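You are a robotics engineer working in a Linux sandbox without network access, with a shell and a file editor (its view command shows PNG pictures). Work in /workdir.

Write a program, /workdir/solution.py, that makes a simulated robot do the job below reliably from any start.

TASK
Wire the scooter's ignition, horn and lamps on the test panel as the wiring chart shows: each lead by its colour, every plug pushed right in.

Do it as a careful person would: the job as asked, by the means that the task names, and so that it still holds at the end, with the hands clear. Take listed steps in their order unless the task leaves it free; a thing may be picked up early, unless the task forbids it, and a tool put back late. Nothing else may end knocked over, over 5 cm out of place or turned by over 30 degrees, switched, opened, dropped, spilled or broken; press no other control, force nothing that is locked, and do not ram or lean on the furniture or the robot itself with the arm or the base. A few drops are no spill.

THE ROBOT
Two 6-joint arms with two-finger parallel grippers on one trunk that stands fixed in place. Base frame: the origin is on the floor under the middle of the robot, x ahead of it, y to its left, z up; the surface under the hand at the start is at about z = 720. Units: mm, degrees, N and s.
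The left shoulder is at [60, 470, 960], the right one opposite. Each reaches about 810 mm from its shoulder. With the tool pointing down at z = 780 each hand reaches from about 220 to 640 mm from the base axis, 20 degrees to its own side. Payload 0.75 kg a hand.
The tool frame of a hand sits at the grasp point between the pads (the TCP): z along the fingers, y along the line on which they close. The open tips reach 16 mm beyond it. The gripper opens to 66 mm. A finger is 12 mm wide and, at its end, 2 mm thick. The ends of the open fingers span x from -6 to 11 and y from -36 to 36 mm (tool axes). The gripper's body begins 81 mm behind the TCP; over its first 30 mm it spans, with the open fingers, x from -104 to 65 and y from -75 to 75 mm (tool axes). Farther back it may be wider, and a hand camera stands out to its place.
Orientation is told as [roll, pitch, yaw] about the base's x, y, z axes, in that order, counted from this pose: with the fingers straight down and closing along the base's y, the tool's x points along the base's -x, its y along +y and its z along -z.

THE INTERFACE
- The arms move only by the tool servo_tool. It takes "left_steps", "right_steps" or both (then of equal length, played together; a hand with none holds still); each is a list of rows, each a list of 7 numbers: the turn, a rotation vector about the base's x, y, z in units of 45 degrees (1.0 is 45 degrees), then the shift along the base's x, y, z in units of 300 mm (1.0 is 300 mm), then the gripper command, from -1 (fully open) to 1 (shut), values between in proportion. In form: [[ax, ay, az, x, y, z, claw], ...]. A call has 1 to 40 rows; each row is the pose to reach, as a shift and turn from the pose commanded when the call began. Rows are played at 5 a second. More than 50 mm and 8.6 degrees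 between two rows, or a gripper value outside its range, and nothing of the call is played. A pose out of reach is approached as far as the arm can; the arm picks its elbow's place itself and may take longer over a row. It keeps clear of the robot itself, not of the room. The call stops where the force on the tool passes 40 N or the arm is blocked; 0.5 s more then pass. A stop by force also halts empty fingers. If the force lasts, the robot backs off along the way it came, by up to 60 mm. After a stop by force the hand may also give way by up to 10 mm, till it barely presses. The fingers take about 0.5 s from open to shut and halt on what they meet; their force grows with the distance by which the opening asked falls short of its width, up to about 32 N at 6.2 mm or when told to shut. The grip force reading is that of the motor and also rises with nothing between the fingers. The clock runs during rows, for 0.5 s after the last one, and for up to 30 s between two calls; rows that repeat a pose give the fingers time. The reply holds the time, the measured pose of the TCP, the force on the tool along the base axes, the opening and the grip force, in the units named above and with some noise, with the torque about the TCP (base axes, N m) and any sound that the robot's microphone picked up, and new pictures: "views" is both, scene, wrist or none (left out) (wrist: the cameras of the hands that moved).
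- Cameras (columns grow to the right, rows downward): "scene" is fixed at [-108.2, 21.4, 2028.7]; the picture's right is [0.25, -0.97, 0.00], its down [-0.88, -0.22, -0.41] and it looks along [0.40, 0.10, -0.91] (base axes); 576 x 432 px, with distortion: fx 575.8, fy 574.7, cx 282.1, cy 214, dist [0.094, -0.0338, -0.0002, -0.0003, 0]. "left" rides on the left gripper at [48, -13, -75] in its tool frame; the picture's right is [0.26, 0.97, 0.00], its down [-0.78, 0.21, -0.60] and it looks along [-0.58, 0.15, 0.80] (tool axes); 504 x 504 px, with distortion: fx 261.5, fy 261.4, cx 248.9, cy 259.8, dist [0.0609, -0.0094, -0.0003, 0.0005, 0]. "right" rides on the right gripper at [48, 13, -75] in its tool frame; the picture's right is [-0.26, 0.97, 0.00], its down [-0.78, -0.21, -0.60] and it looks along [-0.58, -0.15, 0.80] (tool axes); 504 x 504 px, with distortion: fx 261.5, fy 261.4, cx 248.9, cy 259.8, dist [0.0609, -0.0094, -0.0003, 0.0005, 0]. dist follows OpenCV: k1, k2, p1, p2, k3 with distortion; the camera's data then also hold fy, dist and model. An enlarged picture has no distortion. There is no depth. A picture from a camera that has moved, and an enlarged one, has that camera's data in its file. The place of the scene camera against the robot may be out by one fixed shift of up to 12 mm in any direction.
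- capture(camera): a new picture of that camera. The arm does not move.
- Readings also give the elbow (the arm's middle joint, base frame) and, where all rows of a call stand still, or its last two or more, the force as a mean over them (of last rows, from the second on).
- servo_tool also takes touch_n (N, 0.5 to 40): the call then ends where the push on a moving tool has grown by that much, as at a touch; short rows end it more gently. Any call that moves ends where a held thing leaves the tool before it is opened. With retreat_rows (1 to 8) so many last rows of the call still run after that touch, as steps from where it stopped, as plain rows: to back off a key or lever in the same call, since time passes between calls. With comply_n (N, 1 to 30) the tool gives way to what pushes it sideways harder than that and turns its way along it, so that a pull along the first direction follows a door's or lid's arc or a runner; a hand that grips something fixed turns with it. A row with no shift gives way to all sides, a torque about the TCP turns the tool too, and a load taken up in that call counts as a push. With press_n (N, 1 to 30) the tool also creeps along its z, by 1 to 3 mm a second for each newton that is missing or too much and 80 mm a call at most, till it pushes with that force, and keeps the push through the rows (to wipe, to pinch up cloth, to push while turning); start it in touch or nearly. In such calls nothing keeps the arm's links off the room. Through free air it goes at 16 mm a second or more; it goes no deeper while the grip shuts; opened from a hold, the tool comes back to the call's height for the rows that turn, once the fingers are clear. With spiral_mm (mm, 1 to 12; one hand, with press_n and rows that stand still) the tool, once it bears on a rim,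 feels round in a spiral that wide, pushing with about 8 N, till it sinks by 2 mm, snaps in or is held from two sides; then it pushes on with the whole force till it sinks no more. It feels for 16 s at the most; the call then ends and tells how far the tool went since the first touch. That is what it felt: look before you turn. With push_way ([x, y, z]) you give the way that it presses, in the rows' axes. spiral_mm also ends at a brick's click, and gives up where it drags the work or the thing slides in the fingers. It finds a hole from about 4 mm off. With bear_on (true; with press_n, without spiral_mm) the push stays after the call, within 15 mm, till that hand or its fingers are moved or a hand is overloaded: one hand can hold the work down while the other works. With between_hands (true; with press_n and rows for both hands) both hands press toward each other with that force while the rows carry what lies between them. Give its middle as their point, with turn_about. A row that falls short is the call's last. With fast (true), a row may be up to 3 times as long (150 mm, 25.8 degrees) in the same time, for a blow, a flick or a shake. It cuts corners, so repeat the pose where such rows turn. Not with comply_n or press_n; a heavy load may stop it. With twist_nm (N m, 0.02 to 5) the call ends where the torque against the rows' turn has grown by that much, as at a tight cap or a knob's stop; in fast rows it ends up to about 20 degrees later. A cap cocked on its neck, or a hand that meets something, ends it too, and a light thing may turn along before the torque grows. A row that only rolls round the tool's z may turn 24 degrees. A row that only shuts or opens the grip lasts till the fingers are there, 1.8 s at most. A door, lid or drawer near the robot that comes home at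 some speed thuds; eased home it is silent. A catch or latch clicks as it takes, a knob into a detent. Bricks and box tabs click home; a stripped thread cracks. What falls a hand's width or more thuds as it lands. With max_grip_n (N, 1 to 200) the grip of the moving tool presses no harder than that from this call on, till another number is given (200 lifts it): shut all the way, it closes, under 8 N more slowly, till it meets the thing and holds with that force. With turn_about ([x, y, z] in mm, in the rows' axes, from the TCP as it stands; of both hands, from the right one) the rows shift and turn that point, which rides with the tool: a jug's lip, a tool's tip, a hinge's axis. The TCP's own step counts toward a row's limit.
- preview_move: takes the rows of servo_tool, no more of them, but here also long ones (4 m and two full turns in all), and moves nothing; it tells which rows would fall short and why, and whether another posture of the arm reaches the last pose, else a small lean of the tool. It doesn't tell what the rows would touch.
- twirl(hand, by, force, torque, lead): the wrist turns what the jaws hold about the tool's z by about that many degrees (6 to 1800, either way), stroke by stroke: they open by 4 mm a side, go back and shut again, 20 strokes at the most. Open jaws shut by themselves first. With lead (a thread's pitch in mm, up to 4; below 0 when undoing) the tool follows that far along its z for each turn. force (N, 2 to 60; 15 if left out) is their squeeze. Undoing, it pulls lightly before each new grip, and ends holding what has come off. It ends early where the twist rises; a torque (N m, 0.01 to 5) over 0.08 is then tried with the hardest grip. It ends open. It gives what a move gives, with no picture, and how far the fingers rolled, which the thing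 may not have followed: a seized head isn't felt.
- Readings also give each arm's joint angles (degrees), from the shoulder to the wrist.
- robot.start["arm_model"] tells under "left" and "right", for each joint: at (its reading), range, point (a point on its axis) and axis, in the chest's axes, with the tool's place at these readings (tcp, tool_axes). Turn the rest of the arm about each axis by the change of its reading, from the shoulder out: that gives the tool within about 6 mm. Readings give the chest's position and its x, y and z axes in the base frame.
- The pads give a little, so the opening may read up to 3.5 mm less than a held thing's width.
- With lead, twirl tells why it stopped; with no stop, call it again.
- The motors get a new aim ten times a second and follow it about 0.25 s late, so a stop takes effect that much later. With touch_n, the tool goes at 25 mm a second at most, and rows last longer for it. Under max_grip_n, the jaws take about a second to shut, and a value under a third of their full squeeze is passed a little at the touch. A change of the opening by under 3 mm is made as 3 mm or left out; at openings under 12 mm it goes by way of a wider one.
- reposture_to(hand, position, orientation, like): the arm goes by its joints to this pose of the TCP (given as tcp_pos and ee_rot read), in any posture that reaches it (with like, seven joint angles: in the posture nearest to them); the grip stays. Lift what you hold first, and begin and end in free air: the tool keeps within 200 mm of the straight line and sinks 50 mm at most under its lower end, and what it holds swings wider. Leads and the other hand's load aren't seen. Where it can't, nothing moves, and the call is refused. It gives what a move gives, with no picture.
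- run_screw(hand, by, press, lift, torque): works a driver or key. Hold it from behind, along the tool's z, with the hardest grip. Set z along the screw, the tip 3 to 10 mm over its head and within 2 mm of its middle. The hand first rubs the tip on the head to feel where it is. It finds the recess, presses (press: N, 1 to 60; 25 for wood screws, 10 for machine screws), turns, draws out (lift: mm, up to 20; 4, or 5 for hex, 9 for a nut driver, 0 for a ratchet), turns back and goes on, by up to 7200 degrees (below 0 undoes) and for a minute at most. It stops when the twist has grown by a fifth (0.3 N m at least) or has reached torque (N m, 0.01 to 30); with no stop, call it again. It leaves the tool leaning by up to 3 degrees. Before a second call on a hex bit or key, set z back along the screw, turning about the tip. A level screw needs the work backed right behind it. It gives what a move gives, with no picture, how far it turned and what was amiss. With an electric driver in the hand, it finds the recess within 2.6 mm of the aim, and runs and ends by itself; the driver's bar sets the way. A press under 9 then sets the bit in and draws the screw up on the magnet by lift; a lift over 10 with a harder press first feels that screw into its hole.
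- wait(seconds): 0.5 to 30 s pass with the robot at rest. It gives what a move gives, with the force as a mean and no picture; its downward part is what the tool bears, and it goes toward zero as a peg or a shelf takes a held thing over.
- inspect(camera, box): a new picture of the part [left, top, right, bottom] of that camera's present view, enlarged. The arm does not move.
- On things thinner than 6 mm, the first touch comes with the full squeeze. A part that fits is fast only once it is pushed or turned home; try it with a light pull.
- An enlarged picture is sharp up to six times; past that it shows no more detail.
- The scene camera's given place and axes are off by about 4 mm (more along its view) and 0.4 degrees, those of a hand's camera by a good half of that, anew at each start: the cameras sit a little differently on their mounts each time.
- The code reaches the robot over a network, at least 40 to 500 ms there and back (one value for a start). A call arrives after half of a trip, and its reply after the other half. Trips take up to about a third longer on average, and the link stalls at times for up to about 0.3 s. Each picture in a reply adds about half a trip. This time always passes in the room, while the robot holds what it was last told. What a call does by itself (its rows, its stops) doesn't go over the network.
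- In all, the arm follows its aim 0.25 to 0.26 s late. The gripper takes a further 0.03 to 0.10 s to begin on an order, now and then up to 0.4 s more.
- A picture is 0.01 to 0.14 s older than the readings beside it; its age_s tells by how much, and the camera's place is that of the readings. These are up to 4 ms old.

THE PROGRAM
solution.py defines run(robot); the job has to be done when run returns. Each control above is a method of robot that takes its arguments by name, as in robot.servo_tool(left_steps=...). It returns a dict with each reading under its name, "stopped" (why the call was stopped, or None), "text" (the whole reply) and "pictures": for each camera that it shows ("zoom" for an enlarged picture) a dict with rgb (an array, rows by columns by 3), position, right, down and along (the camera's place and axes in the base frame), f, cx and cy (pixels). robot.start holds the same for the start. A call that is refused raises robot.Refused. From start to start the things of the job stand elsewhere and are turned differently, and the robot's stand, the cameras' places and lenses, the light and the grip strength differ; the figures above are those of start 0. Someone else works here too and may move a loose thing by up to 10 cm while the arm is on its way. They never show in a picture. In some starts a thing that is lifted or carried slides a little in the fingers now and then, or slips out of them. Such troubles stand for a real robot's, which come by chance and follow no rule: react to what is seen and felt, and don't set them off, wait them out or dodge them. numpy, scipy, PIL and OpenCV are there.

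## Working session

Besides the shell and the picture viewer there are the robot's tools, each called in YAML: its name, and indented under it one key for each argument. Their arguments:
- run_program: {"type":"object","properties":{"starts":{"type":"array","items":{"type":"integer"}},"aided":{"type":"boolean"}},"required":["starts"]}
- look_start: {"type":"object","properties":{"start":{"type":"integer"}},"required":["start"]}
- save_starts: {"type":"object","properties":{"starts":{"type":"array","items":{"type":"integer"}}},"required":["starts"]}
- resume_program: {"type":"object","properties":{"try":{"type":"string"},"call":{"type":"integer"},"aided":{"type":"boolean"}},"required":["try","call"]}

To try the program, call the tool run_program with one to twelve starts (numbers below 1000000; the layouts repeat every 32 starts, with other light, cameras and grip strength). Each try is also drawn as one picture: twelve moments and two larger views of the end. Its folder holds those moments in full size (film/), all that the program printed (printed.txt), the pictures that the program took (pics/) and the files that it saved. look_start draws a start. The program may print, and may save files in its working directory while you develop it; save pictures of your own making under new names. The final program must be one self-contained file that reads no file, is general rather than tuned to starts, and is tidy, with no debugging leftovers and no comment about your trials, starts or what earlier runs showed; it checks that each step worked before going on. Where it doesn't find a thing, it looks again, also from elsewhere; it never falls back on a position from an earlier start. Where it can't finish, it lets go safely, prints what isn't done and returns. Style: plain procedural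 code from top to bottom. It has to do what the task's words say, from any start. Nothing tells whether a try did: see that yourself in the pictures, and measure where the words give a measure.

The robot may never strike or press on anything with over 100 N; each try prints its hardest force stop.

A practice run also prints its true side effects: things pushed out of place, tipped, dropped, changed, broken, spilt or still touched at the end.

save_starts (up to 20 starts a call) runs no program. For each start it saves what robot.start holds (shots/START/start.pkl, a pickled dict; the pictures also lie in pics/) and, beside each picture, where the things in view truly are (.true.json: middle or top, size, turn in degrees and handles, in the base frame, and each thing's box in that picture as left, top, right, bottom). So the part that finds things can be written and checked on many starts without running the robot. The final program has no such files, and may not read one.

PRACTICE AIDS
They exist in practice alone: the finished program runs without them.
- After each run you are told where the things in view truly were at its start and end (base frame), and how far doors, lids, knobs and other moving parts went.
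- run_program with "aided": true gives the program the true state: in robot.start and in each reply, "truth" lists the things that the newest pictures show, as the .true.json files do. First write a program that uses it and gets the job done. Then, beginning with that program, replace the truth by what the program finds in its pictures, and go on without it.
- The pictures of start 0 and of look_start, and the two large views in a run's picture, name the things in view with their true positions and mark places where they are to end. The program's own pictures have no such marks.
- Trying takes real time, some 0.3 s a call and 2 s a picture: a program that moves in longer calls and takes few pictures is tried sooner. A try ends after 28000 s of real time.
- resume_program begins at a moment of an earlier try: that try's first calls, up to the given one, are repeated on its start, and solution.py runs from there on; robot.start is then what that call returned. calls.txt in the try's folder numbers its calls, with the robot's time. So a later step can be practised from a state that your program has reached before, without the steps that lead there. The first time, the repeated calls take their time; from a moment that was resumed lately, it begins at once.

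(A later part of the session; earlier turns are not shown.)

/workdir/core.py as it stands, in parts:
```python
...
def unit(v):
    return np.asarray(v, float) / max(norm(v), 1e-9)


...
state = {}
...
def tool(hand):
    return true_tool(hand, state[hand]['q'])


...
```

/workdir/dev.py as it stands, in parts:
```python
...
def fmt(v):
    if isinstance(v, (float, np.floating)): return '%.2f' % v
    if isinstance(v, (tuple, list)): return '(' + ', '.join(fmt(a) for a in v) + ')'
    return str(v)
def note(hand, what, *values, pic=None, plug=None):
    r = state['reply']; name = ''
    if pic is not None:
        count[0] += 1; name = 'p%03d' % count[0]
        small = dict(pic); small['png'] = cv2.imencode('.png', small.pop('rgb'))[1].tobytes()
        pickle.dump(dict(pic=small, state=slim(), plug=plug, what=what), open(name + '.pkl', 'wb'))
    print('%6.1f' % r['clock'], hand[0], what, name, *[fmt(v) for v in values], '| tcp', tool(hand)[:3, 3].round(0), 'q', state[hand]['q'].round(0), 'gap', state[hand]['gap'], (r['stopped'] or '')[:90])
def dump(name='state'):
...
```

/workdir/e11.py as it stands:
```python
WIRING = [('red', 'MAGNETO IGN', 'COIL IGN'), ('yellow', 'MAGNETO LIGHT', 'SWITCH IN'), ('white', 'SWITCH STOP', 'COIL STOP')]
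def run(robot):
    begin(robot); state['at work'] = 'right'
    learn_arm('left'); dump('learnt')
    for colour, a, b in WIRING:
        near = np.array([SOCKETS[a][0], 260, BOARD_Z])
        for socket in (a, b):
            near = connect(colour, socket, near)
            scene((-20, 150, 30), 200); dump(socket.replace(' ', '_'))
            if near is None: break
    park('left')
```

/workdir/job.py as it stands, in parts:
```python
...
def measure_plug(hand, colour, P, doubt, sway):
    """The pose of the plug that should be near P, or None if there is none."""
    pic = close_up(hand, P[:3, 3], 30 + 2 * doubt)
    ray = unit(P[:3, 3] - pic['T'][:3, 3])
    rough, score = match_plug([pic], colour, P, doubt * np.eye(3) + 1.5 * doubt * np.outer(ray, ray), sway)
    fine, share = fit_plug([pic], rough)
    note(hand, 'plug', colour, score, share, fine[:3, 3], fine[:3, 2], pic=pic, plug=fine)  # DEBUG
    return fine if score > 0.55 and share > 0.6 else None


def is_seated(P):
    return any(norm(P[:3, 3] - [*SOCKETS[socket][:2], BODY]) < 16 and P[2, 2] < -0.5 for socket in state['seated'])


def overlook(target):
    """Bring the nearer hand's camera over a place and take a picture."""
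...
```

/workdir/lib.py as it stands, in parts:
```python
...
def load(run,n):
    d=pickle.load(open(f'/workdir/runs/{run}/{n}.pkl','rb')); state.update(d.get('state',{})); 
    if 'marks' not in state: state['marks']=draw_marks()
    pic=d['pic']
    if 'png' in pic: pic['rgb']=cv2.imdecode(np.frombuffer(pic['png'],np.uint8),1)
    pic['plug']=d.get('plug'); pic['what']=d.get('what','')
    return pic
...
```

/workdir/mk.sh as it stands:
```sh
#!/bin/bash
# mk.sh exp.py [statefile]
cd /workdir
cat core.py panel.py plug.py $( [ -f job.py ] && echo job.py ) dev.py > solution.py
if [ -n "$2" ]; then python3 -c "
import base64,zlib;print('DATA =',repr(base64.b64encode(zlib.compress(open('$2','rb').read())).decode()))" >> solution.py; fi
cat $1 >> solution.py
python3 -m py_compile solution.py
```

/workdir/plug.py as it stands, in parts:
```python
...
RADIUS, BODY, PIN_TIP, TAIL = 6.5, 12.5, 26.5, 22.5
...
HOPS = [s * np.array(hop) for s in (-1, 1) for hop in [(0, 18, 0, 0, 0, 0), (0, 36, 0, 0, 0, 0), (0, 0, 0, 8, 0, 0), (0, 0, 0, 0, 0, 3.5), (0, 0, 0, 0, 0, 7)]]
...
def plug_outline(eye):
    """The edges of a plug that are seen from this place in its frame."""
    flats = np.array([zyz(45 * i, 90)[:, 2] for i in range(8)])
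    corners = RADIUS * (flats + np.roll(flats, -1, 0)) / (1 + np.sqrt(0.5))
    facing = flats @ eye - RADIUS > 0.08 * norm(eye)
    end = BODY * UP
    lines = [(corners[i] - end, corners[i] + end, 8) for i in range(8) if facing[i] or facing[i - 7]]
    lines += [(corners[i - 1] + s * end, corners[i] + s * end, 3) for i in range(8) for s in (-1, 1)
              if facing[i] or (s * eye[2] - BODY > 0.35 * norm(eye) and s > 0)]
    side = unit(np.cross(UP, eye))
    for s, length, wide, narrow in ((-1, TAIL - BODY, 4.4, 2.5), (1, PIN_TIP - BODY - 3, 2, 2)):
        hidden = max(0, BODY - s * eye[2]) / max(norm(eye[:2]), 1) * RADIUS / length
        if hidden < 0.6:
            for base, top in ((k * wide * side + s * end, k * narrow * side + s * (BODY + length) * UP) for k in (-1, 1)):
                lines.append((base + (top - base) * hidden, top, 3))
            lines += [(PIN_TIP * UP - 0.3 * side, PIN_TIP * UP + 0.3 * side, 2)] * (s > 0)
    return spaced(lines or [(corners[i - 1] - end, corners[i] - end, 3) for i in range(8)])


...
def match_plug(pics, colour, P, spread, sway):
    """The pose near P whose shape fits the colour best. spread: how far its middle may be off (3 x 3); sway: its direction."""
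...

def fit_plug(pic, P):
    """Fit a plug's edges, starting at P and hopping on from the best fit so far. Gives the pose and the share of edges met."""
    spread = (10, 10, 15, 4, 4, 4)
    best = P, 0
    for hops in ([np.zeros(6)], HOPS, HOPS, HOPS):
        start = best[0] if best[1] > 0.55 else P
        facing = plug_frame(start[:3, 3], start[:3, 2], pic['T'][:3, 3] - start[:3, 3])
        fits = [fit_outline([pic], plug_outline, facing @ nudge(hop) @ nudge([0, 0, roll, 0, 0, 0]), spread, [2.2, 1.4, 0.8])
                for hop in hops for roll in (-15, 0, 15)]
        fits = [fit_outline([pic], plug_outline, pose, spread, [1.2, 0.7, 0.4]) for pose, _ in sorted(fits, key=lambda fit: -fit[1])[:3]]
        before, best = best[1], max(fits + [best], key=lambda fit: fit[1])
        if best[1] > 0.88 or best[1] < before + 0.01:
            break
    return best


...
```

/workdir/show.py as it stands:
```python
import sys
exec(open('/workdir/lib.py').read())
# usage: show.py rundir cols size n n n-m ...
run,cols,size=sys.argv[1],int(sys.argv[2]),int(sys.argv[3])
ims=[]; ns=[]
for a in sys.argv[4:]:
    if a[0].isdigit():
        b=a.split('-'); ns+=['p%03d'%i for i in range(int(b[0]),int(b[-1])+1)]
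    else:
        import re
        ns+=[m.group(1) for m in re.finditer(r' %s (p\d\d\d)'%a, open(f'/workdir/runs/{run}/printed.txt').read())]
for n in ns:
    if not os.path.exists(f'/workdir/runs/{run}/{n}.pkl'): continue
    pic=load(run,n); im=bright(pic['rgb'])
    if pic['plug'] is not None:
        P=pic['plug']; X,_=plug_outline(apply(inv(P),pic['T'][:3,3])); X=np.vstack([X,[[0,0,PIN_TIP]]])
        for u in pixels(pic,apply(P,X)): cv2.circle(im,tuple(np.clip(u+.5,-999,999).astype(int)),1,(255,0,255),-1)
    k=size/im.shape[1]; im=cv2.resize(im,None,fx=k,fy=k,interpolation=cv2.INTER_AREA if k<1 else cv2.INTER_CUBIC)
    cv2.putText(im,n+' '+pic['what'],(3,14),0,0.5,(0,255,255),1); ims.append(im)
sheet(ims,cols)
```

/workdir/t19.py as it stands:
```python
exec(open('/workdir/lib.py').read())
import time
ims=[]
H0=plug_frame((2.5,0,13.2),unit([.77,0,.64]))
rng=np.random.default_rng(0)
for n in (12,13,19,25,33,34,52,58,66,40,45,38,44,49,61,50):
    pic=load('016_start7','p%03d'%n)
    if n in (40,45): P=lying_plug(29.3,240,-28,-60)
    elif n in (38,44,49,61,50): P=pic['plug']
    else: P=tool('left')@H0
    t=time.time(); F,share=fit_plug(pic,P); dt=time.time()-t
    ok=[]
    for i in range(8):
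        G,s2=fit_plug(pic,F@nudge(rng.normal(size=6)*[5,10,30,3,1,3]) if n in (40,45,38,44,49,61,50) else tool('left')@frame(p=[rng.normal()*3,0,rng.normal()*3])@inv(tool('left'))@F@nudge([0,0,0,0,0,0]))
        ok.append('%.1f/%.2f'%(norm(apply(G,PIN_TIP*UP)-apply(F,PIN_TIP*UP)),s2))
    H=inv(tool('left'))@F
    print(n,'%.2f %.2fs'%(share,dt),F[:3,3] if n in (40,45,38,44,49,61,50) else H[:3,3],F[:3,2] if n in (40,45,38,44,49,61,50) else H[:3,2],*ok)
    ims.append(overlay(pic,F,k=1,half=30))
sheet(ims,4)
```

View /workdir/tmp/m.png

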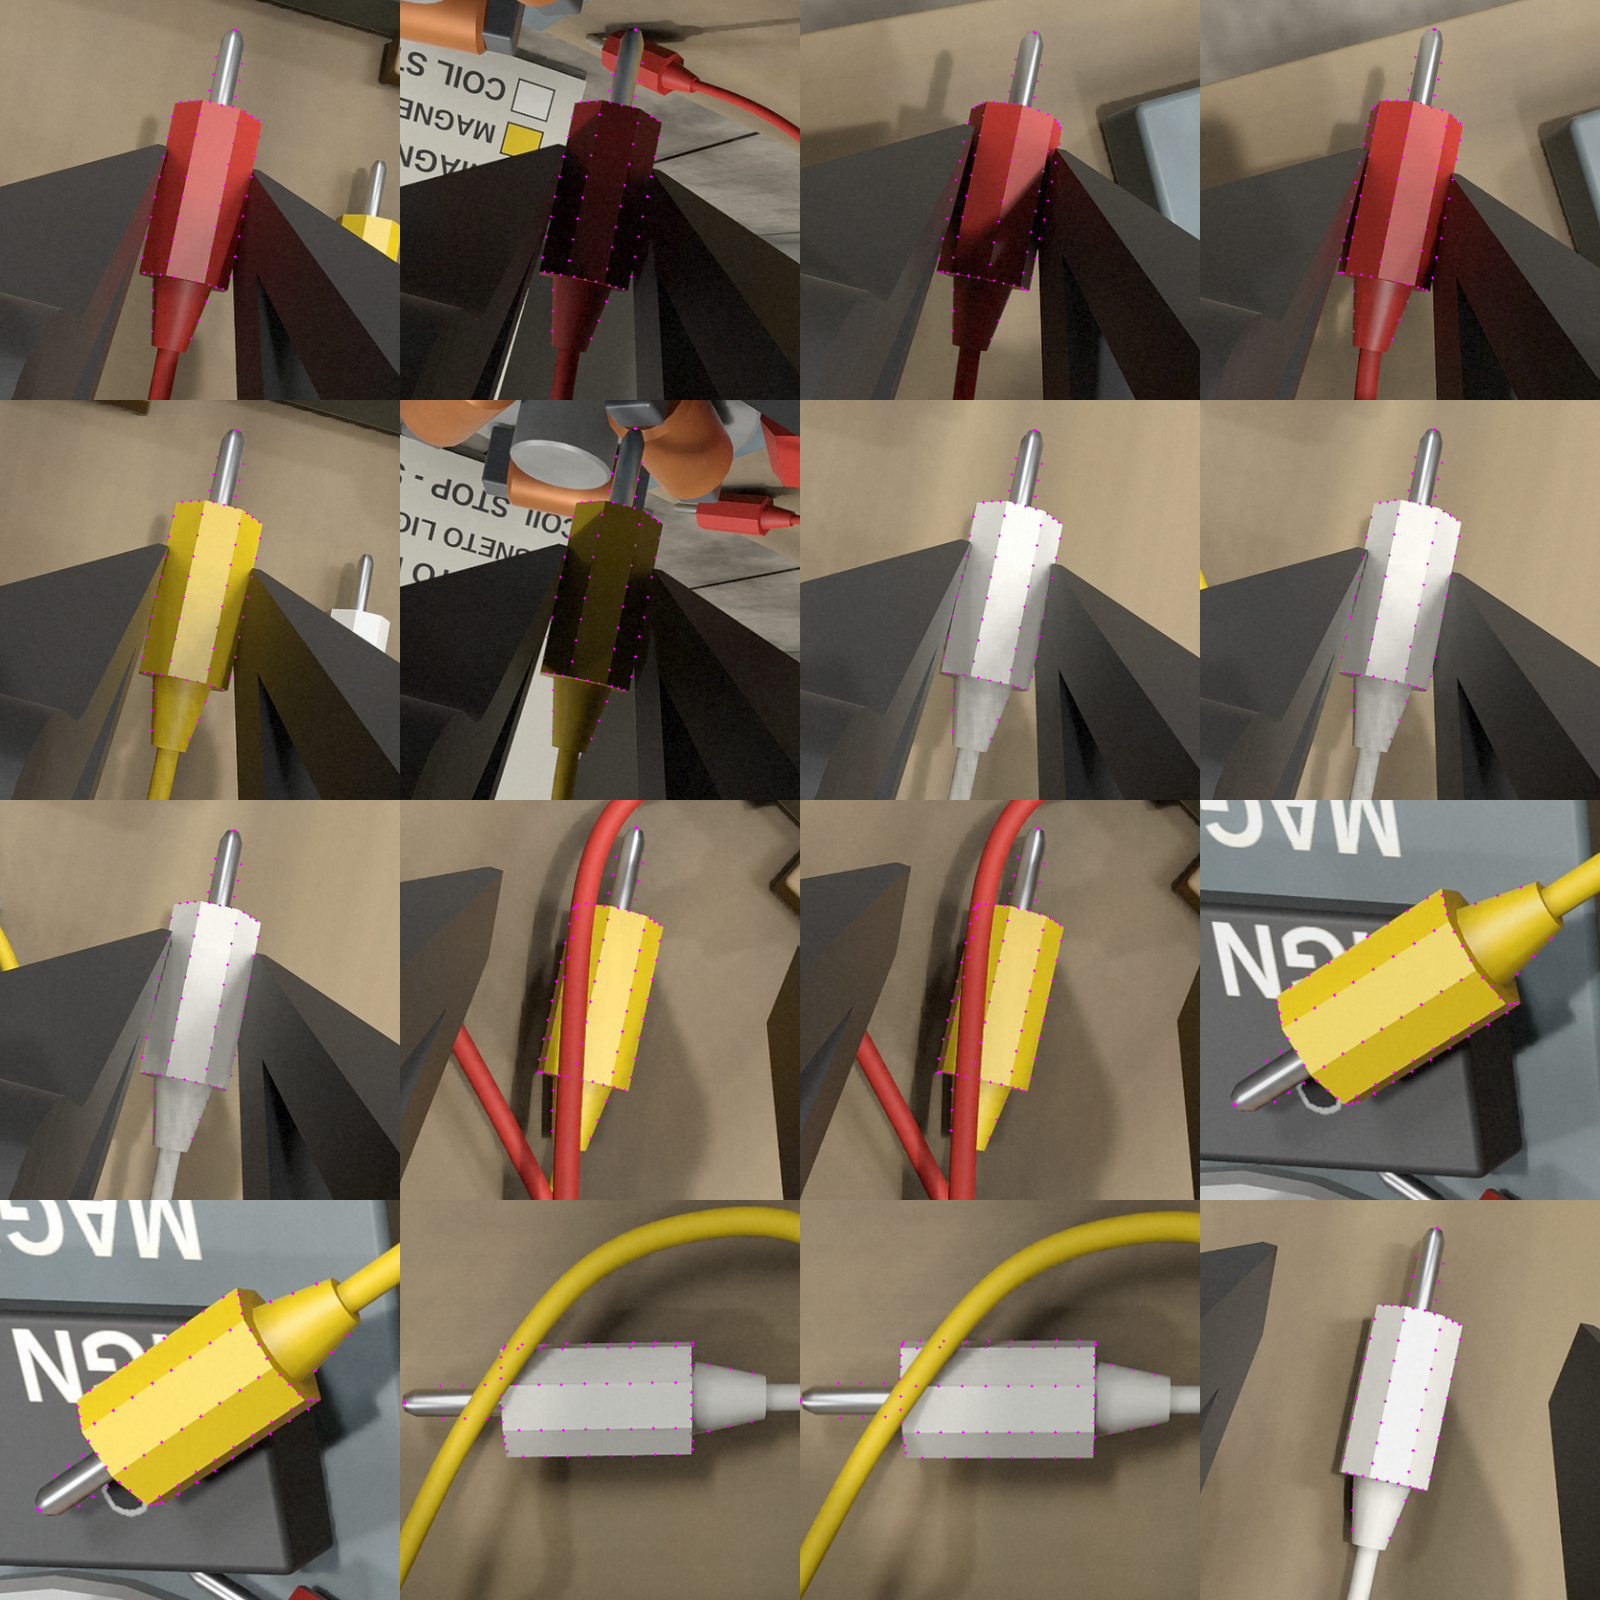

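```bash
cd /workdir && python3 - <<'E'
s=open('plug.py').read()
s=s.replace("(1, PIN_TIP - BODY - 3, 2, 2)","(1, PIN_TIP - BODY - 3, 1.5, 1.5)")
s=s.replace("def fit_plug(pic, P):","def fit_plug(pic, P, rounds=3):").replace("in ([np.zeros(6)], HOPS, HOPS, HOPS):","in [[np.zeros(6)]] + [HOPS] * rounds:")
open('plug.py','w').write(s)
s=open('job.py').read()
old=s[s.index("    ray = unit(P[:3, 3] - pic['T'][:3, 3])\n    rough"):s.index("def is_seated")]
new='''    ray = unit(P[:3, 3] - pic['T'][:3, 3])
    rough, score = match_plug([pic], colour, P, doubt * np.eye(3) + 1.5 * doubt * np.outer(ray, ray), sway)
    fits = []
    for start, rounds in ((P, 0), (rough, 0), (rough, 3), (P, 3)):
        if all(share < 0.85 for _, share in fits):
            fits.append(fit_plug(pic, start, rounds))
    P, share = max(fits, key=lambda fit: fit[1])
    note(hand, 'plug', colour, score, share, P[:3, 3], P[:3, 2], pic=pic, plug=P)  # DEBUG
    return P if share > 0.62 else None


'''
s=s.replace(old,new)
open('job.py','w').write(s)
s=open('dev.py').read()
s=s.replace("""'| tcp', tool(hand)[:3, 3].round(0), 'q', state[hand]['q'].round(0), 'gap', state[hand]['gap'], (r['stopped'] or '')[:90])""",
"""'|', *tool(hand)[:3, 3].round().astype(int), 'q', *state[hand]['q'].round().astype(int), 'g', state[hand]['gap'], (r['stopped'] or '')[30:80])""")
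s=s.replace("    return str(v)\n","    if isinstance(v, np.ndarray): return '[' + ' '.join(('%.2f' if np.abs(v).max() < 1.01 else '%.1f') % a for a in v.ravel()) + ']'\n    return str(v)\n")
open('dev.py','w').write(s)
E
python3 t19.py | cut -c1-80; ./mk.sh e11.py
```

```text
12 0.92 0.08s [ 2.99  0.12 12.87] [0.78 0.   0.63] 0.0/0.92 0.0/0.92 0.0/0.92 0.
13 0.80 0.36s [ 2.91  0.09 12.95] [0.78 0.   0.63] 0.0/0.80 0.0/0.80 0.0/0.80 0.
19 0.78 0.60s [-0.29  0.06 12.67] [0.75 0.   0.66] 0.0/0.78 0.0/0.77 0.0/0.77 0.
25 0.82 0.37s [ 3.34  0.09 13.51] [ 0.78 -0.    0.63] 0.0/0.82 0.0/0.82 0.0/0.82
33 0.91 0.05s [ 2.51  0.12 13.72] [0.77 0.01 0.63] 0.0/0.89 0.0/0.91 0.0/0.91 0.
34 0.88 0.34s [ 2.33  0.11 14.14] [0.78 0.   0.62] 0.0/0.88 0.0/0.88 0.0/0.88 0.
52 0.87 0.33s [ 1.69  0.1  13.87] [0.77 0.   0.64] 0.0/0.87 0.0/0.87 0.0/0.87 0.
58 0.87 0.34s [ 3.    0.12 13.93] [ 0.78 -0.    0.63] 0.0/0.87 0.0/0.87 0.0/0.87
66 0.88 0.34s [ 0.18  0.1  13.3 ] [ 0.77 -0.    0.64] 0.0/0.88 0.0/0.88 0.0/0.88
40 0.83 0.35s [ 29.09 240.   -28.29] [ 0.5  -0.87 -0.03] 0.0/0.83 0.0/0.83 0.2/0
45 0.82 0.33s [ 29.16 239.98 -28.56] [ 0.5  -0.87 -0.01] 11.9/0.52 9.3/0.50 1.9/
38 0.90 0.32s [-10.63 177.18   7.72] [ 0.49 -0.87  0.  ] 3.2/0.27 0.0/0.90 10.4/
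44 0.91 0.05s [-10.61 177.24   7.87] [ 0.49 -0.87  0.01] 0.0/0.91 12.9/0.46 0.0/
49 0.79 0.33s [-70.15 253.03 -28.01] [ 0.01 -1.   -0.05] 0.0/0.80 1.1/0.80 16.5/
61 0.85 0.70s [-69.68 253.18 -27.82] [ 0.   -1.   -0.02] 0.0/0.85 0.0/0.85 31.1/
50 0.92 0.05s [-118.65  253.    -28.22] [-0.   -1.   -0.02] 0.0/0.92 0.0/0.92 0.
```

run_program:
  starts: [7]

```text
start 7: the program ran to its end; ended at 424 s after 176 calls; force stops 0; side effects: none; picture: runs/017_start7/film.png
truly, at the start (base frame, mm): red lead middle [520.0, 468.0, 735.0]; red plug middle [496.0, 385.0, 739.0], turned 0.0 degrees; red plug middle [544.0, 385.0, 739.0], turned 0.0 degrees; yellow lead middle [430.0, 468.0, 735.0]; yellow plug middle [406.0, 385.0, 739.0], turned 0.0 degrees; yellow plug middle [454.0, 385.0, 739.0], turned 0.0 degrees; white lead middle [339.0, 468.0, 735.0]; white plug middle [316.0, 385.0, 739.0], turned 0.0 degrees; white plug middle [364.0, 385.0, 739.0], turned 0.0 degrees; green lead middle [519.0, -200.0, 735.0]; green plug middle [494.0, -116.0, 739.0], turned 0.0 degrees; green plug middle [542.0, -116.0, 739.0], turned 0.0 degrees; blue lead middle [429.0, -200.0, 735.0]; blue plug middle [404.0, -116.0, 739.0], turned 0.0 degrees; blue plug middle [452.0, -116.0, 739.0], turned 0.0 degrees; purple lead middle [338.0, -200.0, 735.0]
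truly, at the end (base frame, mm): red lead middle [457.0, 259.0, 779.0]; red plug middle [456.0, 297.0, 770.0], turned 70.0 degrees; red plug middle [448.0, 345.0, 745.0], turned 59.0 degrees; yellow lead middle [427.0, 164.0, 780.0]; yellow plug middle [460.0, 210.0, 758.0], turned 47.0 degrees; yellow plug middle [462.0, 130.0, 761.0], turned -54.0 degrees; white lead middle [388.0, 147.0, 813.0]; white plug middle [366.0, 209.0, 779.0], turned -131.0 degrees; white plug middle [435.0, 156.0, 781.0], turned -18.0 degrees; green lead middle [519.0, -200.0, 735.0]; green plug middle [495.0, -116.0, 739.0], turned -1.0 degrees; green plug middle [543.0, -116.0, 739.0], turned -179.0 degrees; blue lead middle [429.0, -200.0, 735.0]; blue plug middle [405.0, -116.0, 739.0], turned 1.0 degrees; blue plug middle [453.0, -116.0, 739.0], turned 179.0 degrees; purple lead middle [338.0, -200.0, 735.0]
12.6 it sank and bears again, or is held from two sides
 357.4 l plug p073 white 0.23 0.77 [-67.4 74.6 12.3] [0.02 0.03 -1.00] | -74 68 22 q -65 42 101 55 73 -142 g 12.6 it sank and bears again, or is held from two sides
 357.4 l seated  [-0.0 0.3 -14.2] | -74 68 22 q -65 42 101 55 73 -142 g 12.6 it sank and bears again, or is held from two sides
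 361.2 l scene p074 | -80 60 38 q -66 40 100 53 75 -140 g 25.6 
dumped SWITCH_STOP at 361.2
 367.5 l overlook p075 [-117.5 253.4 -27.5] 5 | -110 245 157 q -19 -8 126 0 63 1 g 65.9 
 367.5 l plug p076 white 0.86 0.44 [-20.5 132.2 18.3] [-0.52 0.49 0.70] | -110 245 157 q -19 -8 126 0 63 1 g 65.9 
 367.5 l plug p077 white 0.79 0.40 [-20.9 127.7 -37.1] [-0.45 0.22 0.87] | -111 245 157 q -19 -8 126 0 63 1 g 65.9 
 367.5 l plug p078 white 0.92 0.91 [-66.7 225.3 -22.3] [-0.74 -0.53 -0.41] | -111 245 157 q -19 -8 126 0 63 1 g 65.9 
 367.5 l options  ((-4.13, left, 0), (inf, right, 0)) | -111 245 157 q -19 -8 126 0 63 1 g 65.9 
 367.5 l grasp  0.15 (32, 50, 0, 0) | -111 245 157 q -19 -8 126 0 63 1 g 65.9 
 377.0 l plug p079 white 0.99 0.87 [-66.1 224.9 -23.7] [-0.76 -0.52 -0.39] | -64 230 29 q -13 21 118 -12 53 -37 g 31.7 
 379.1 l plug p080 white 0.91 0.84 [-67.6 226.3 -25.5] [-0.81 -0.52 -0.26] | -58 227 -2 q -12 27 116 -15 49 -33 g 31.7 
 384.6 l down  [0.0 0.1 -0.2 -0.5 1.2 -0.0] | -61 232 -15 q -9 33 112 -18 56 -26 g 31.7 
 387.9 l plug p081 white 0.71 0.62 [-73.4 226.9 5.7] [-0.85 -0.53 -0.05] | -65 232 19 q -10 28 112 -17 61 -28 g 12.6 
 387.9 l held  ([2.9 0.2 16.1], [0.88 0.00 0.48], 61.59) | -65 232 19 q -10 28 112 -17 61 -28 g 12.6 
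 387.9 l insertion  0.17 15 | -65 232 19 q -10 28 112 -17 61 -28 g 12.6 
 394.7 l plug p082 white 0.27 0.71 [5.0 22.3 45.2] [0.01 0.01 -1.00] | -8 19 55 q -62 38 106 84 59 -136 g 12.6 
 397.4 l over p083 4 [1.2 3.2 6.7] | -10 22 43 q -63 40 105 84 60 -138 g 12.6 
 398.9 l aim  [0.6 -0.0 2.2] | -11 19 39 q -63 40 105 84 59 -138 g 12.6 
 412.7 l pushed  [2.4 -0.5 -13.4] (the left tool went since the first touch: [0.2, -0.1, -7.8]) | -11 18 23 q -63 44 104 87 61 -144 g 12.6 it sank and bears again, or is held from two sides
 412.7 l plug p084 white 0.26 0.59 [1.9 22.0 14.4] [0.00 0.01 -1.00] | -11 18 23 q -63 44 104 87 61 -144 g 12.6 it sank and bears again, or is held from two sides
 412.7 l seated  None | -11 18 23 q -63 44 104 87 61 -144 g 12.6 it sank and bears again, or is held from two sides
 417.1 l scene p085 | -23 19 36 q -65 41 106 85 62 -142 g 25.6 
dumped COIL_STOP at 417.1
```

```bash
cd /workdir; r=$(ls -d runs/* | tail -1); echo $r; grep -v " learn \| down \|options\| aim " $r/printed.txt | cut -d'|' -f1 | cut -c1-200
```

```text
runs/017_start7
  37.2 l fingers  0.93 [-0.1 0.1 -0.1 -1.5 0.2 -1.6 0.0 -0.0 -0.0 -0.1 -0.1 0.0 0.0 0.0 -0.0 0.0 -0.0 -0.1 -0.0 0.1 -0.0 1.7 -1.5 2.8] [0.0 0.0 -0.7 428.3 128.4 768.1] 
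dumped learnt at 37.2
  40.6 l overlook p007 [1.0 260.0 -36.0] 8 
  40.6 l plug p008 red 1.00 0.87 [62.5 252.9 -28.2] [0.00 -1.00 -0.01] 
  40.6 l plug p009 red 0.99 0.86 [110.6 252.9 -28.3] [0.00 -1.00 -0.01] 
  40.6 l grasp  1.14 (32, 50, 0, 0) 
  50.5 l plug p010 red 1.00 0.94 [62.4 253.2 -28.2] [0.00 -1.00 -0.02] 
  52.4 l plug p011 red 0.99 0.92 [62.4 253.0 -28.6] [-0.00 -1.00 -0.01] 
  59.9 l plug p012 red 0.94 0.89 [57.4 250.8 4.0] [-0.01 -1.00 0.01] 
  59.9 l held  ([1.8 0.1 14.9], [0.77 0.00 0.64], 50.52) 
  59.9 l insertion  0.04 25 
  66.2 l plug p013 red 0.28 0.74 [5.1 168.1 48.1] [-0.02 0.01 -1.00] 
  69.4 l over p014 5 [4.1 -1.7 9.3] 
  91.1 l pushed  [3.0 0.5 -3.8] (the left tool went since the first touch: [0.8, 1.7, -3.2]) 
  91.1 l plug p015 red 0.50 0.84 [3.4 162.7 24.3] [-0.32 -0.16 -0.94] 
  91.1 l seated  [-6.0 -3.5 -0.5] 
  95.8 l scene p016 
dumped MAGNETO_IGN at 95.8
 103.0 l overlook p017 [110.6 252.9 -28.3] 0 
 103.0 l plug p018 red 0.99 0.82 [100.4 233.0 -26.6] [0.97 -0.24 -0.05] 
 103.0 l grasp  6.09 (21, 50, -24, 2.90) 
 118.8 l plug p019 red 0.18 0.50 [109.0 232.1 -28.8] [0.09 -0.45 -0.89] 
 133.2 l overlook p020 [110.6 252.9 -28.3] 0 
 133.2 l plug p021 red 0.99 0.81 [100.3 232.7 -27.2] [0.97 -0.24 -0.05] 
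 133.2 l grasp  6.62 (24, 50, -12, 1.40) 
 149.9 l plug p022 red 0.77 0.49 [100.4 232.6 -27.3] [0.97 -0.24 -0.05] 
 165.3 l overlook p023 [110.6 252.9 -28.3] 0 
 165.3 l plug p024 red 0.99 0.81 [100.3 232.6 -27.0] [0.97 -0.24 -0.05] 
 165.3 l grasp  6.48 (24, 50, -12, 1.40) 
 181.5 l plug p025 red 0.74 0.49 [100.2 232.6 -26.7] [0.97 -0.24 -0.07] 
 181.5 l scene p026 
dumped COIL_IGN at 181.5
 194.7 l overlook p027 [1.0 260.0 -36.0] 8 
 194.7 l plug p028 yellow 1.00 0.44 [154.3 235.2 24.9] [-0.78 0.11 0.62] 
 194.7 l plug p029 yellow 0.97 0.43 [19.6 260.1 -23.4] [-0.21 0.17 0.96] 
 194.7 l plug p030 yellow 0.89 0.84 [-27.8 253.0 -27.9] [0.00 -1.00 -0.01] 
 194.7 l plug p031 yellow 0.79 0.98 [-26.7 322.1 -21.8] [0.05 0.25 -0.97] 
 194.7 l grasp  0.84 (32, 50, 7, 0) 
 207.8 l plug p032 yellow 0.42 0.30 [-24.8 314.3 -14.2] [-0.17 0.19 -0.97] 
 215.3 l overlook p033 [1.0 260.0 -36.0] 8 
 215.3 l plug p034 yellow 1.00 0.40 [154.2 235.7 25.6] [-0.57 0.11 0.82] 
 215.3 l plug p035 yellow 0.98 0.52 [22.0 257.2 -26.9] [0.35 -0.08 -0.93] 
 215.3 l plug p036 yellow 0.93 0.86 [-27.8 253.0 -28.1] [0.00 -1.00 -0.01] 
 215.3 l plug p037 yellow 0.76 0.38 [16.1 303.2 -16.8] [0.25 0.15 -0.96] 
 215.3 l grasp  0.90 (32, 50, 0, 0) 
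 228.0 l plug p038 yellow 0.74 0.88 [-27.7 253.0 -28.1] [-0.00 -1.00 -0.02] 
 230.1 l plug p039 yellow 0.36 0.39 [-40.1 246.7 -29.4] [-0.05 -1.00 0.02] 
 238.0 l overlook p040 [1.0 260.0 -36.0] 8 
 238.0 l plug p041 yellow 1.00 0.88 [-40.0 247.1 -27.6] [-0.10 -0.99 -0.05] 
 238.0 l plug p042 yellow 1.00 0.43 [151.9 236.2 27.3] [-0.56 0.07 0.82] 
 238.0 l plug p043 yellow 0.99 0.46 [26.8 240.2 -53.3] [-0.24 -0.02 0.97] 
 238.0 l plug p044 yellow 0.98 0.50 [15.1 260.0 12.9] [-0.25 0.14 0.96] 
 238.0 l grasp  0.81 (32, 50, 0, 0) 
 249.4 l plug p045 yellow 0.95 0.93 [-40.1 247.1 -28.2] [-0.10 -1.00 -0.02] 
 251.6 l plug p046 yellow 0.94 0.94 [-40.1 247.0 -28.5] [-0.10 -1.00 -0.00] 
 257.1 l plug p047 yellow 0.75 0.85 [-46.6 245.9 4.9] [-0.11 -0.99 0.01] 
 257.1 l held  ([2.8 0.0 12.9], [0.77 0.00 0.64], 50.52) 
 257.1 l insertion  0.00 25 
 263.1 l plug p048 yellow 0.30 0.82 [4.3 127.4 45.3] [-0.04 0.00 -1.00] 
 265.9 l over p049 6 [4.0 -1.8 8.0] 
 288.8 l pushed  [7.0 -5.5 -0.9] (the left tool went since the first touch: [1.9, -1.0, -0.4]) 
 288.8 l plug p050 yellow 0.33 0.89 [6.5 116.3 26.0] [-0.03 -0.02 -1.00] 
 288.8 l seated  [4.5 -6.2 -0.5] 
 292.9 l scene p051 
dumped MAGNETO_LIGHT at 292.9
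 299.1 l overlook p052 [-40.0 247.1 -27.6] 12 
 299.1 l plug p053 yellow 1.00 0.44 [137.8 232.9 35.8] [-0.86 0.05 0.51] 
 299.1 l plug p054 yellow 0.79 0.34 [-81.5 207.7 2.7] [-0.03 0.06 1.00] 
 299.1 l plug p055 yellow 0.84 0.51 [26.1 138.0 -46.2] [0.45 -0.35 -0.83] 
 299.1 l plug p056 yellow 0.79 0.39 [-21.1 156.4 -13.4] [-0.10 0.29 0.95] 
 307.8 l overlook p057 (-110, 260, -36.00) 4 
 307.8 l plug p058 yellow 1.00 0.35 [148.3 235.3 17.3] [0.59 -0.08 -0.80] 
 307.8 l plug p059 yellow 0.98 0.39 [30.2 122.8 -16.6] [-0.49 0.48 0.73] 
 307.8 l plug p060 yellow 0.89 0.41 [12.0 152.0 -4.8] [-0.54 0.36 0.76] 
 307.8 l plug p061 yellow 0.87 0.97 [-3.1 146.5 -34.6] [0.46 -0.34 -0.82] 
 307.8 l scene p062 
dumped SWITCH_IN at 307.8
 316.7 l overlook p063 [-67.0 260.0 -36.0] 6 
 316.7 l plug p064 white 1.00 0.79 [-117.5 253.4 -27.5] [-0.00 -1.00 -0.05] 
 316.7 l plug p065 white 0.88 0.35 [-74.6 81.9 -50.2] [-0.16 0.61 0.78] 
 316.7 l plug p066 white 0.88 0.32 [-47.2 140.8 -43.1] [-0.37 0.41 0.83] 
 316.7 l plug p067 white 0.89 0.42 [-69.7 248.9 -29.1] [0.06 -0.89 -0.45] 
 316.7 l grasp  1.14 (32, 50, 0, 0) 
 328.9 l plug p068 white 0.99 0.85 [-117.3 252.9 -27.9] [-0.00 -1.00 -0.02] 
 332.1 l plug p069 white 0.95 0.92 [-117.7 252.9 -28.4] [-0.00 -1.00 -0.01] 
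 339.6 l plug p070 white 0.95 0.90 [-121.7 250.3 6.4] [-0.01 -1.00 0.01] 
 339.6 l held  ([3.1 0.1 13.5], [0.77 0.00 0.64], 50.52) 
 339.6 l insertion  0.33 45 
 347.9 l plug p071 white 0.13 0.67 [-62.7 81.8 41.7] [-0.03 -0.02 -1.00] 
 350.6 l over p072 15 [0.9 -1.4 7.9] 
 357.4 l pushed  [1.0 0.2 -14.8] (the left tool went since the first touch: [0.4, -0.1, -9.9], heard: snap) 
 357.4 l plug p073 white 0.23 0.77 [-67.4 74.6 12.3] [0.02 0.03 -1.00] 
 357.4 l seated  [-0.0 0.3 -14.2] 
 361.2 l scene p074 
dumped SWITCH_STOP at 361.2
 367.5 l overlook p075 [-117.5 253.4 -27.5] 5 
 367.5 l plug p076 white 0.86 0.44 [-20.5 132.2 18.3] [-0.52 0.49 0.70] 
 367.5 l plug p077 white 0.79 0.40 [-20.9 127.7 -37.1] [-0.45 0.22 0.87] 
 367.5 l plug p078 white 0.92 0.91 [-66.7 225.3 -22.3] [-0.74 -0.53 -0.41] 
 367.5 l grasp  0.15 (32, 50, 0, 0) 
 377.0 l plug p079 white 0.99 0.87 [-66.1 224.9 -23.7] [-0.76 -0.52 -0.39] 
 379.1 l plug p080 white 0.91 0.84 [-67.6 226.3 -25.5] [-0.81 -0.52 -0.26] 
 387.9 l plug p081 white 0.71 0.62 [-73.4 226.9 5.7] [-0.85 -0.53 -0.05] 
 387.9 l held  ([2.9 0.2 16.1], [0.88 0.00 0.48], 61.59) 
 387.9 l insertion  0.17 15 
 394.7 l plug p082 white 0.27 0.71 [5.0 22.3 45.2] [0.01 0.01 -1.00] 
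 397.4 l over p083 4 [1.2 3.2 6.7] 
 412.7 l pushed  [2.4 -0.5 -13.4] (the left tool went since the first touch: [0.2, -0.1, -7.8]) 
 412.7 l plug p084 white 0.26 0.59 [1.9 22.0 14.4] [0.00 0.01 -1.00] 
 412.7 l seated  None 
 417.1 l scene p085 
dumped COIL_STOP at 417.1
```

```bash
cd /workdir && r=017_start7; grep " aim \| over \|pushed\| learn " runs/$r/printed.txt | cut -c1-170; python3 show.py $r 4 480 14 15 16 19 49 50 51 22 72 83 84 85
```

```text
  10.3 l learn p001 38 | -23 76 186 q -37 17 87 0 76 -29 g 65.9 
  14.7 l learn p002 30 | -57 7 83 q -58 30 92 30 64 -106 g 65.9 
  17.5 l learn p003 23 | -69 3 62 q -67 41 87 49 79 -129 g 65.9 
  24.1 l learn p004 31 | -27 87 97 q -36 23 96 1 62 26 g 65.9 
  31.3 l learn p005 14 | -6 185 72 q -7 22 111 -40 56 -62 g 65.9 
  37.2 l learn p006 37 | -50 62 105 q -40 12 115 -3 35 8 g 65.9 
  69.4 l over p014 5 [4.1 -1.7 9.3] | -5 156 47 q -48 26 124 84 48 -141 g 12.6 
  70.9 l aim  [-1.8 0.8 0.4] | -10 158 38 q -48 27 125 84 47 -141 g 12.6 
  72.1 l aim  [2.2 -1.4 3.7] | -6 156 41 q -48 27 125 84 48 -141 g 12.6 
  73.2 l aim  [-0.1 0.6 2.6] | -8 158 40 q -48 27 125 84 48 -142 g 12.6 
  91.1 l pushed  [3.0 0.5 -3.8] (the left tool went since the first touch: [0.8, 1.7, -3.2]) | -6 158 33 q -48 29 124 85 48 -144 g 12.6 
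 265.9 l over p049 6 [4.0 -1.8 8.0] | -3 116 45 q -53 31 117 79 53 -138 g 12.6 
 267.4 l aim  [-3.1 2.4 0.1] | -10 121 37 q -53 31 119 80 51 -139 g 12.6 
 268.5 l aim  [4.2 -2.9 5.8] | -3 115 42 q -53 31 117 80 53 -139 g 12.6 
 269.6 l aim  [-2.9 3.0 -0.6] | -10 121 36 q -53 31 119 80 52 -140 g 12.6 
 270.7 l aim  [2.3 -3.5 4.2] | -5 115 41 q -53 31 117 79 52 -139 g 12.6 
 288.8 l pushed  [7.0 -5.5 -0.9] (the left tool went since the first touch: [1.9, -1.0, -0.4]) | -1 113 36 q -53 33 117 82 52 -141 g 12.6 
 350.6 l over p072 15 [0.9 -1.4 7.9] | -73 67 45 q -65 37 102 54 73 -138 g 12.6 
 352.2 l aim  [-1.1 1.6 1.1] | -75 70 38 q -65 38 103 54 72 -139 g 12.6 
 353.4 l aim  [-0.6 0.4 1.7] | -74 69 39 q -65 38 102 54 72 -139 g 12.6 
 357.4 l pushed  [1.0 0.2 -14.8] (the left tool went since the first touch: [0.4, -0.1, -9.9], heard: snap) | -73 68 22 q -65 42 101 55 73 -142 g 12.6 it sank and bears a
 397.4 l over p083 4 [1.2 3.2 6.7] | -10 22 43 q -63 40 105 84 60 -138 g 12.6 
 398.9 l aim  [0.6 -0.0 2.2] | -11 19 39 q -63 40 105 84 59 -138 g 12.6 
 412.7 l pushed  [2.4 -0.5 -13.4] (the left tool went since the first touch: [0.2, -0.1, -7.8]) | -11 18 23 q -63 44 104 87 61 -144 g 12.6 it sank and bears again, or is 
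```

View /workdir/tmp/m.png

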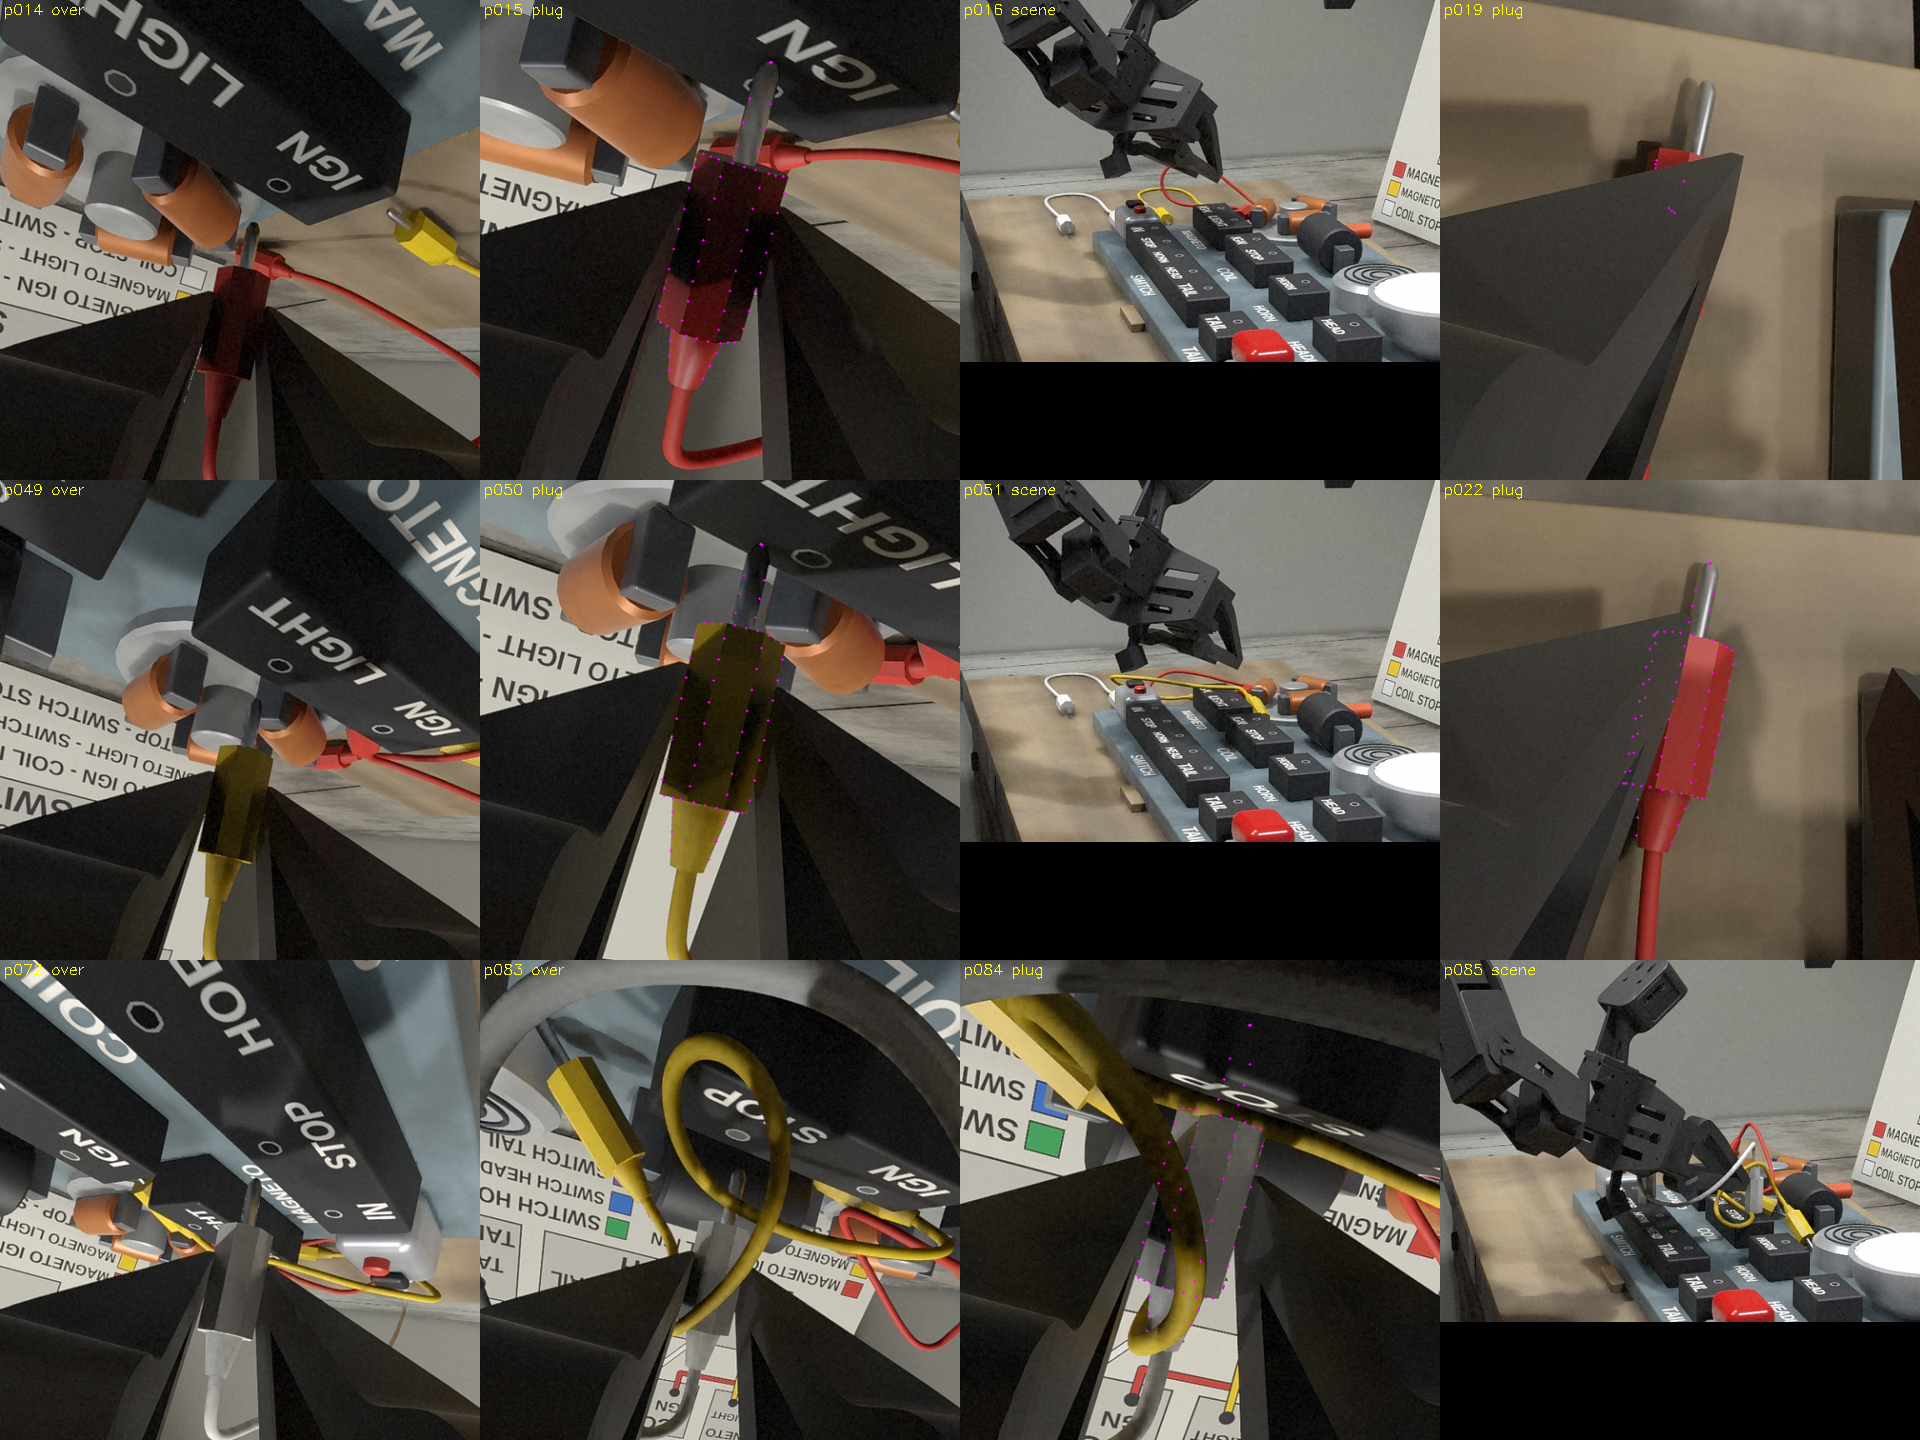

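```bash
cd /workdir && python3 - <<'E'
exec(open('/workdir/lib.py').read())
for r in ('016_start7','017_start7'):
    s=pickle.load(open(f'runs/{r}/learnt.pkl','rb')); print(s['left']['band'], s['left']['slack'])
E
head -12 runs/017_start7/calls.txt; head -8 runs/016_start7/calls.txt; ls runs/017_start7 | head -20; grep -n "band" e*.py | head -20
```

```text
[0.12 0.59 0.52 0.16 0.4  0.13] [-0.12 -0.59  0.52  0.16 -0.4   0.13]
[0.03 0.62 0.57 0.22 0.4  0.03] [-0.03 -0.62  0.57  0.22 -0.4   0.03]
1 0.1 s inspect
2 3.4 s servo_tool
3 4.9 s servo_tool
4 6.5 s servo_tool
5 8.0 s servo_tool
6 10.3 s servo_tool
7 10.5 s inspect
8 14.7 s servo_tool
9 14.9 s inspect
10 17.5 s servo_tool
11 17.7 s inspect
12 24.1 s servo_tool
1 0.1 s inspect
2 3.5 s servo_tool
3 5.0 s servo_tool
4 6.5 s servo_tool
5 8.0 s servo_tool
6 10.3 s servo_tool
7 10.5 s inspect
8 14.7 s servo_tool
COIL_IGN.pkl
COIL_STOP.pkl
MAGNETO_IGN.pkl
MAGNETO_LIGHT.pkl
SWITCH_IN.pkl
SWITCH_STOP.pkl
calls.txt
film
film.png
learnt.pkl
p001.pkl
p002.pkl
p003.pkl
p004.pkl
p005.pkl
p006.pkl
p007.pkl
p008.pkl
p009.pkl
p010.pkl
e5.py:3:    measure_friction(h); print('band', state[h]['band'])
e6.py:3:    measure_friction(h); print('band', state[h]['band'])
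e7.py:3:    measure_friction(h); print('band', state[h]['band'], gravity_load(state[h]['q']))
e9.py:6:        measure_friction(h); print('band', state[h]['band'], gravity_load(state[h]['q']))
```

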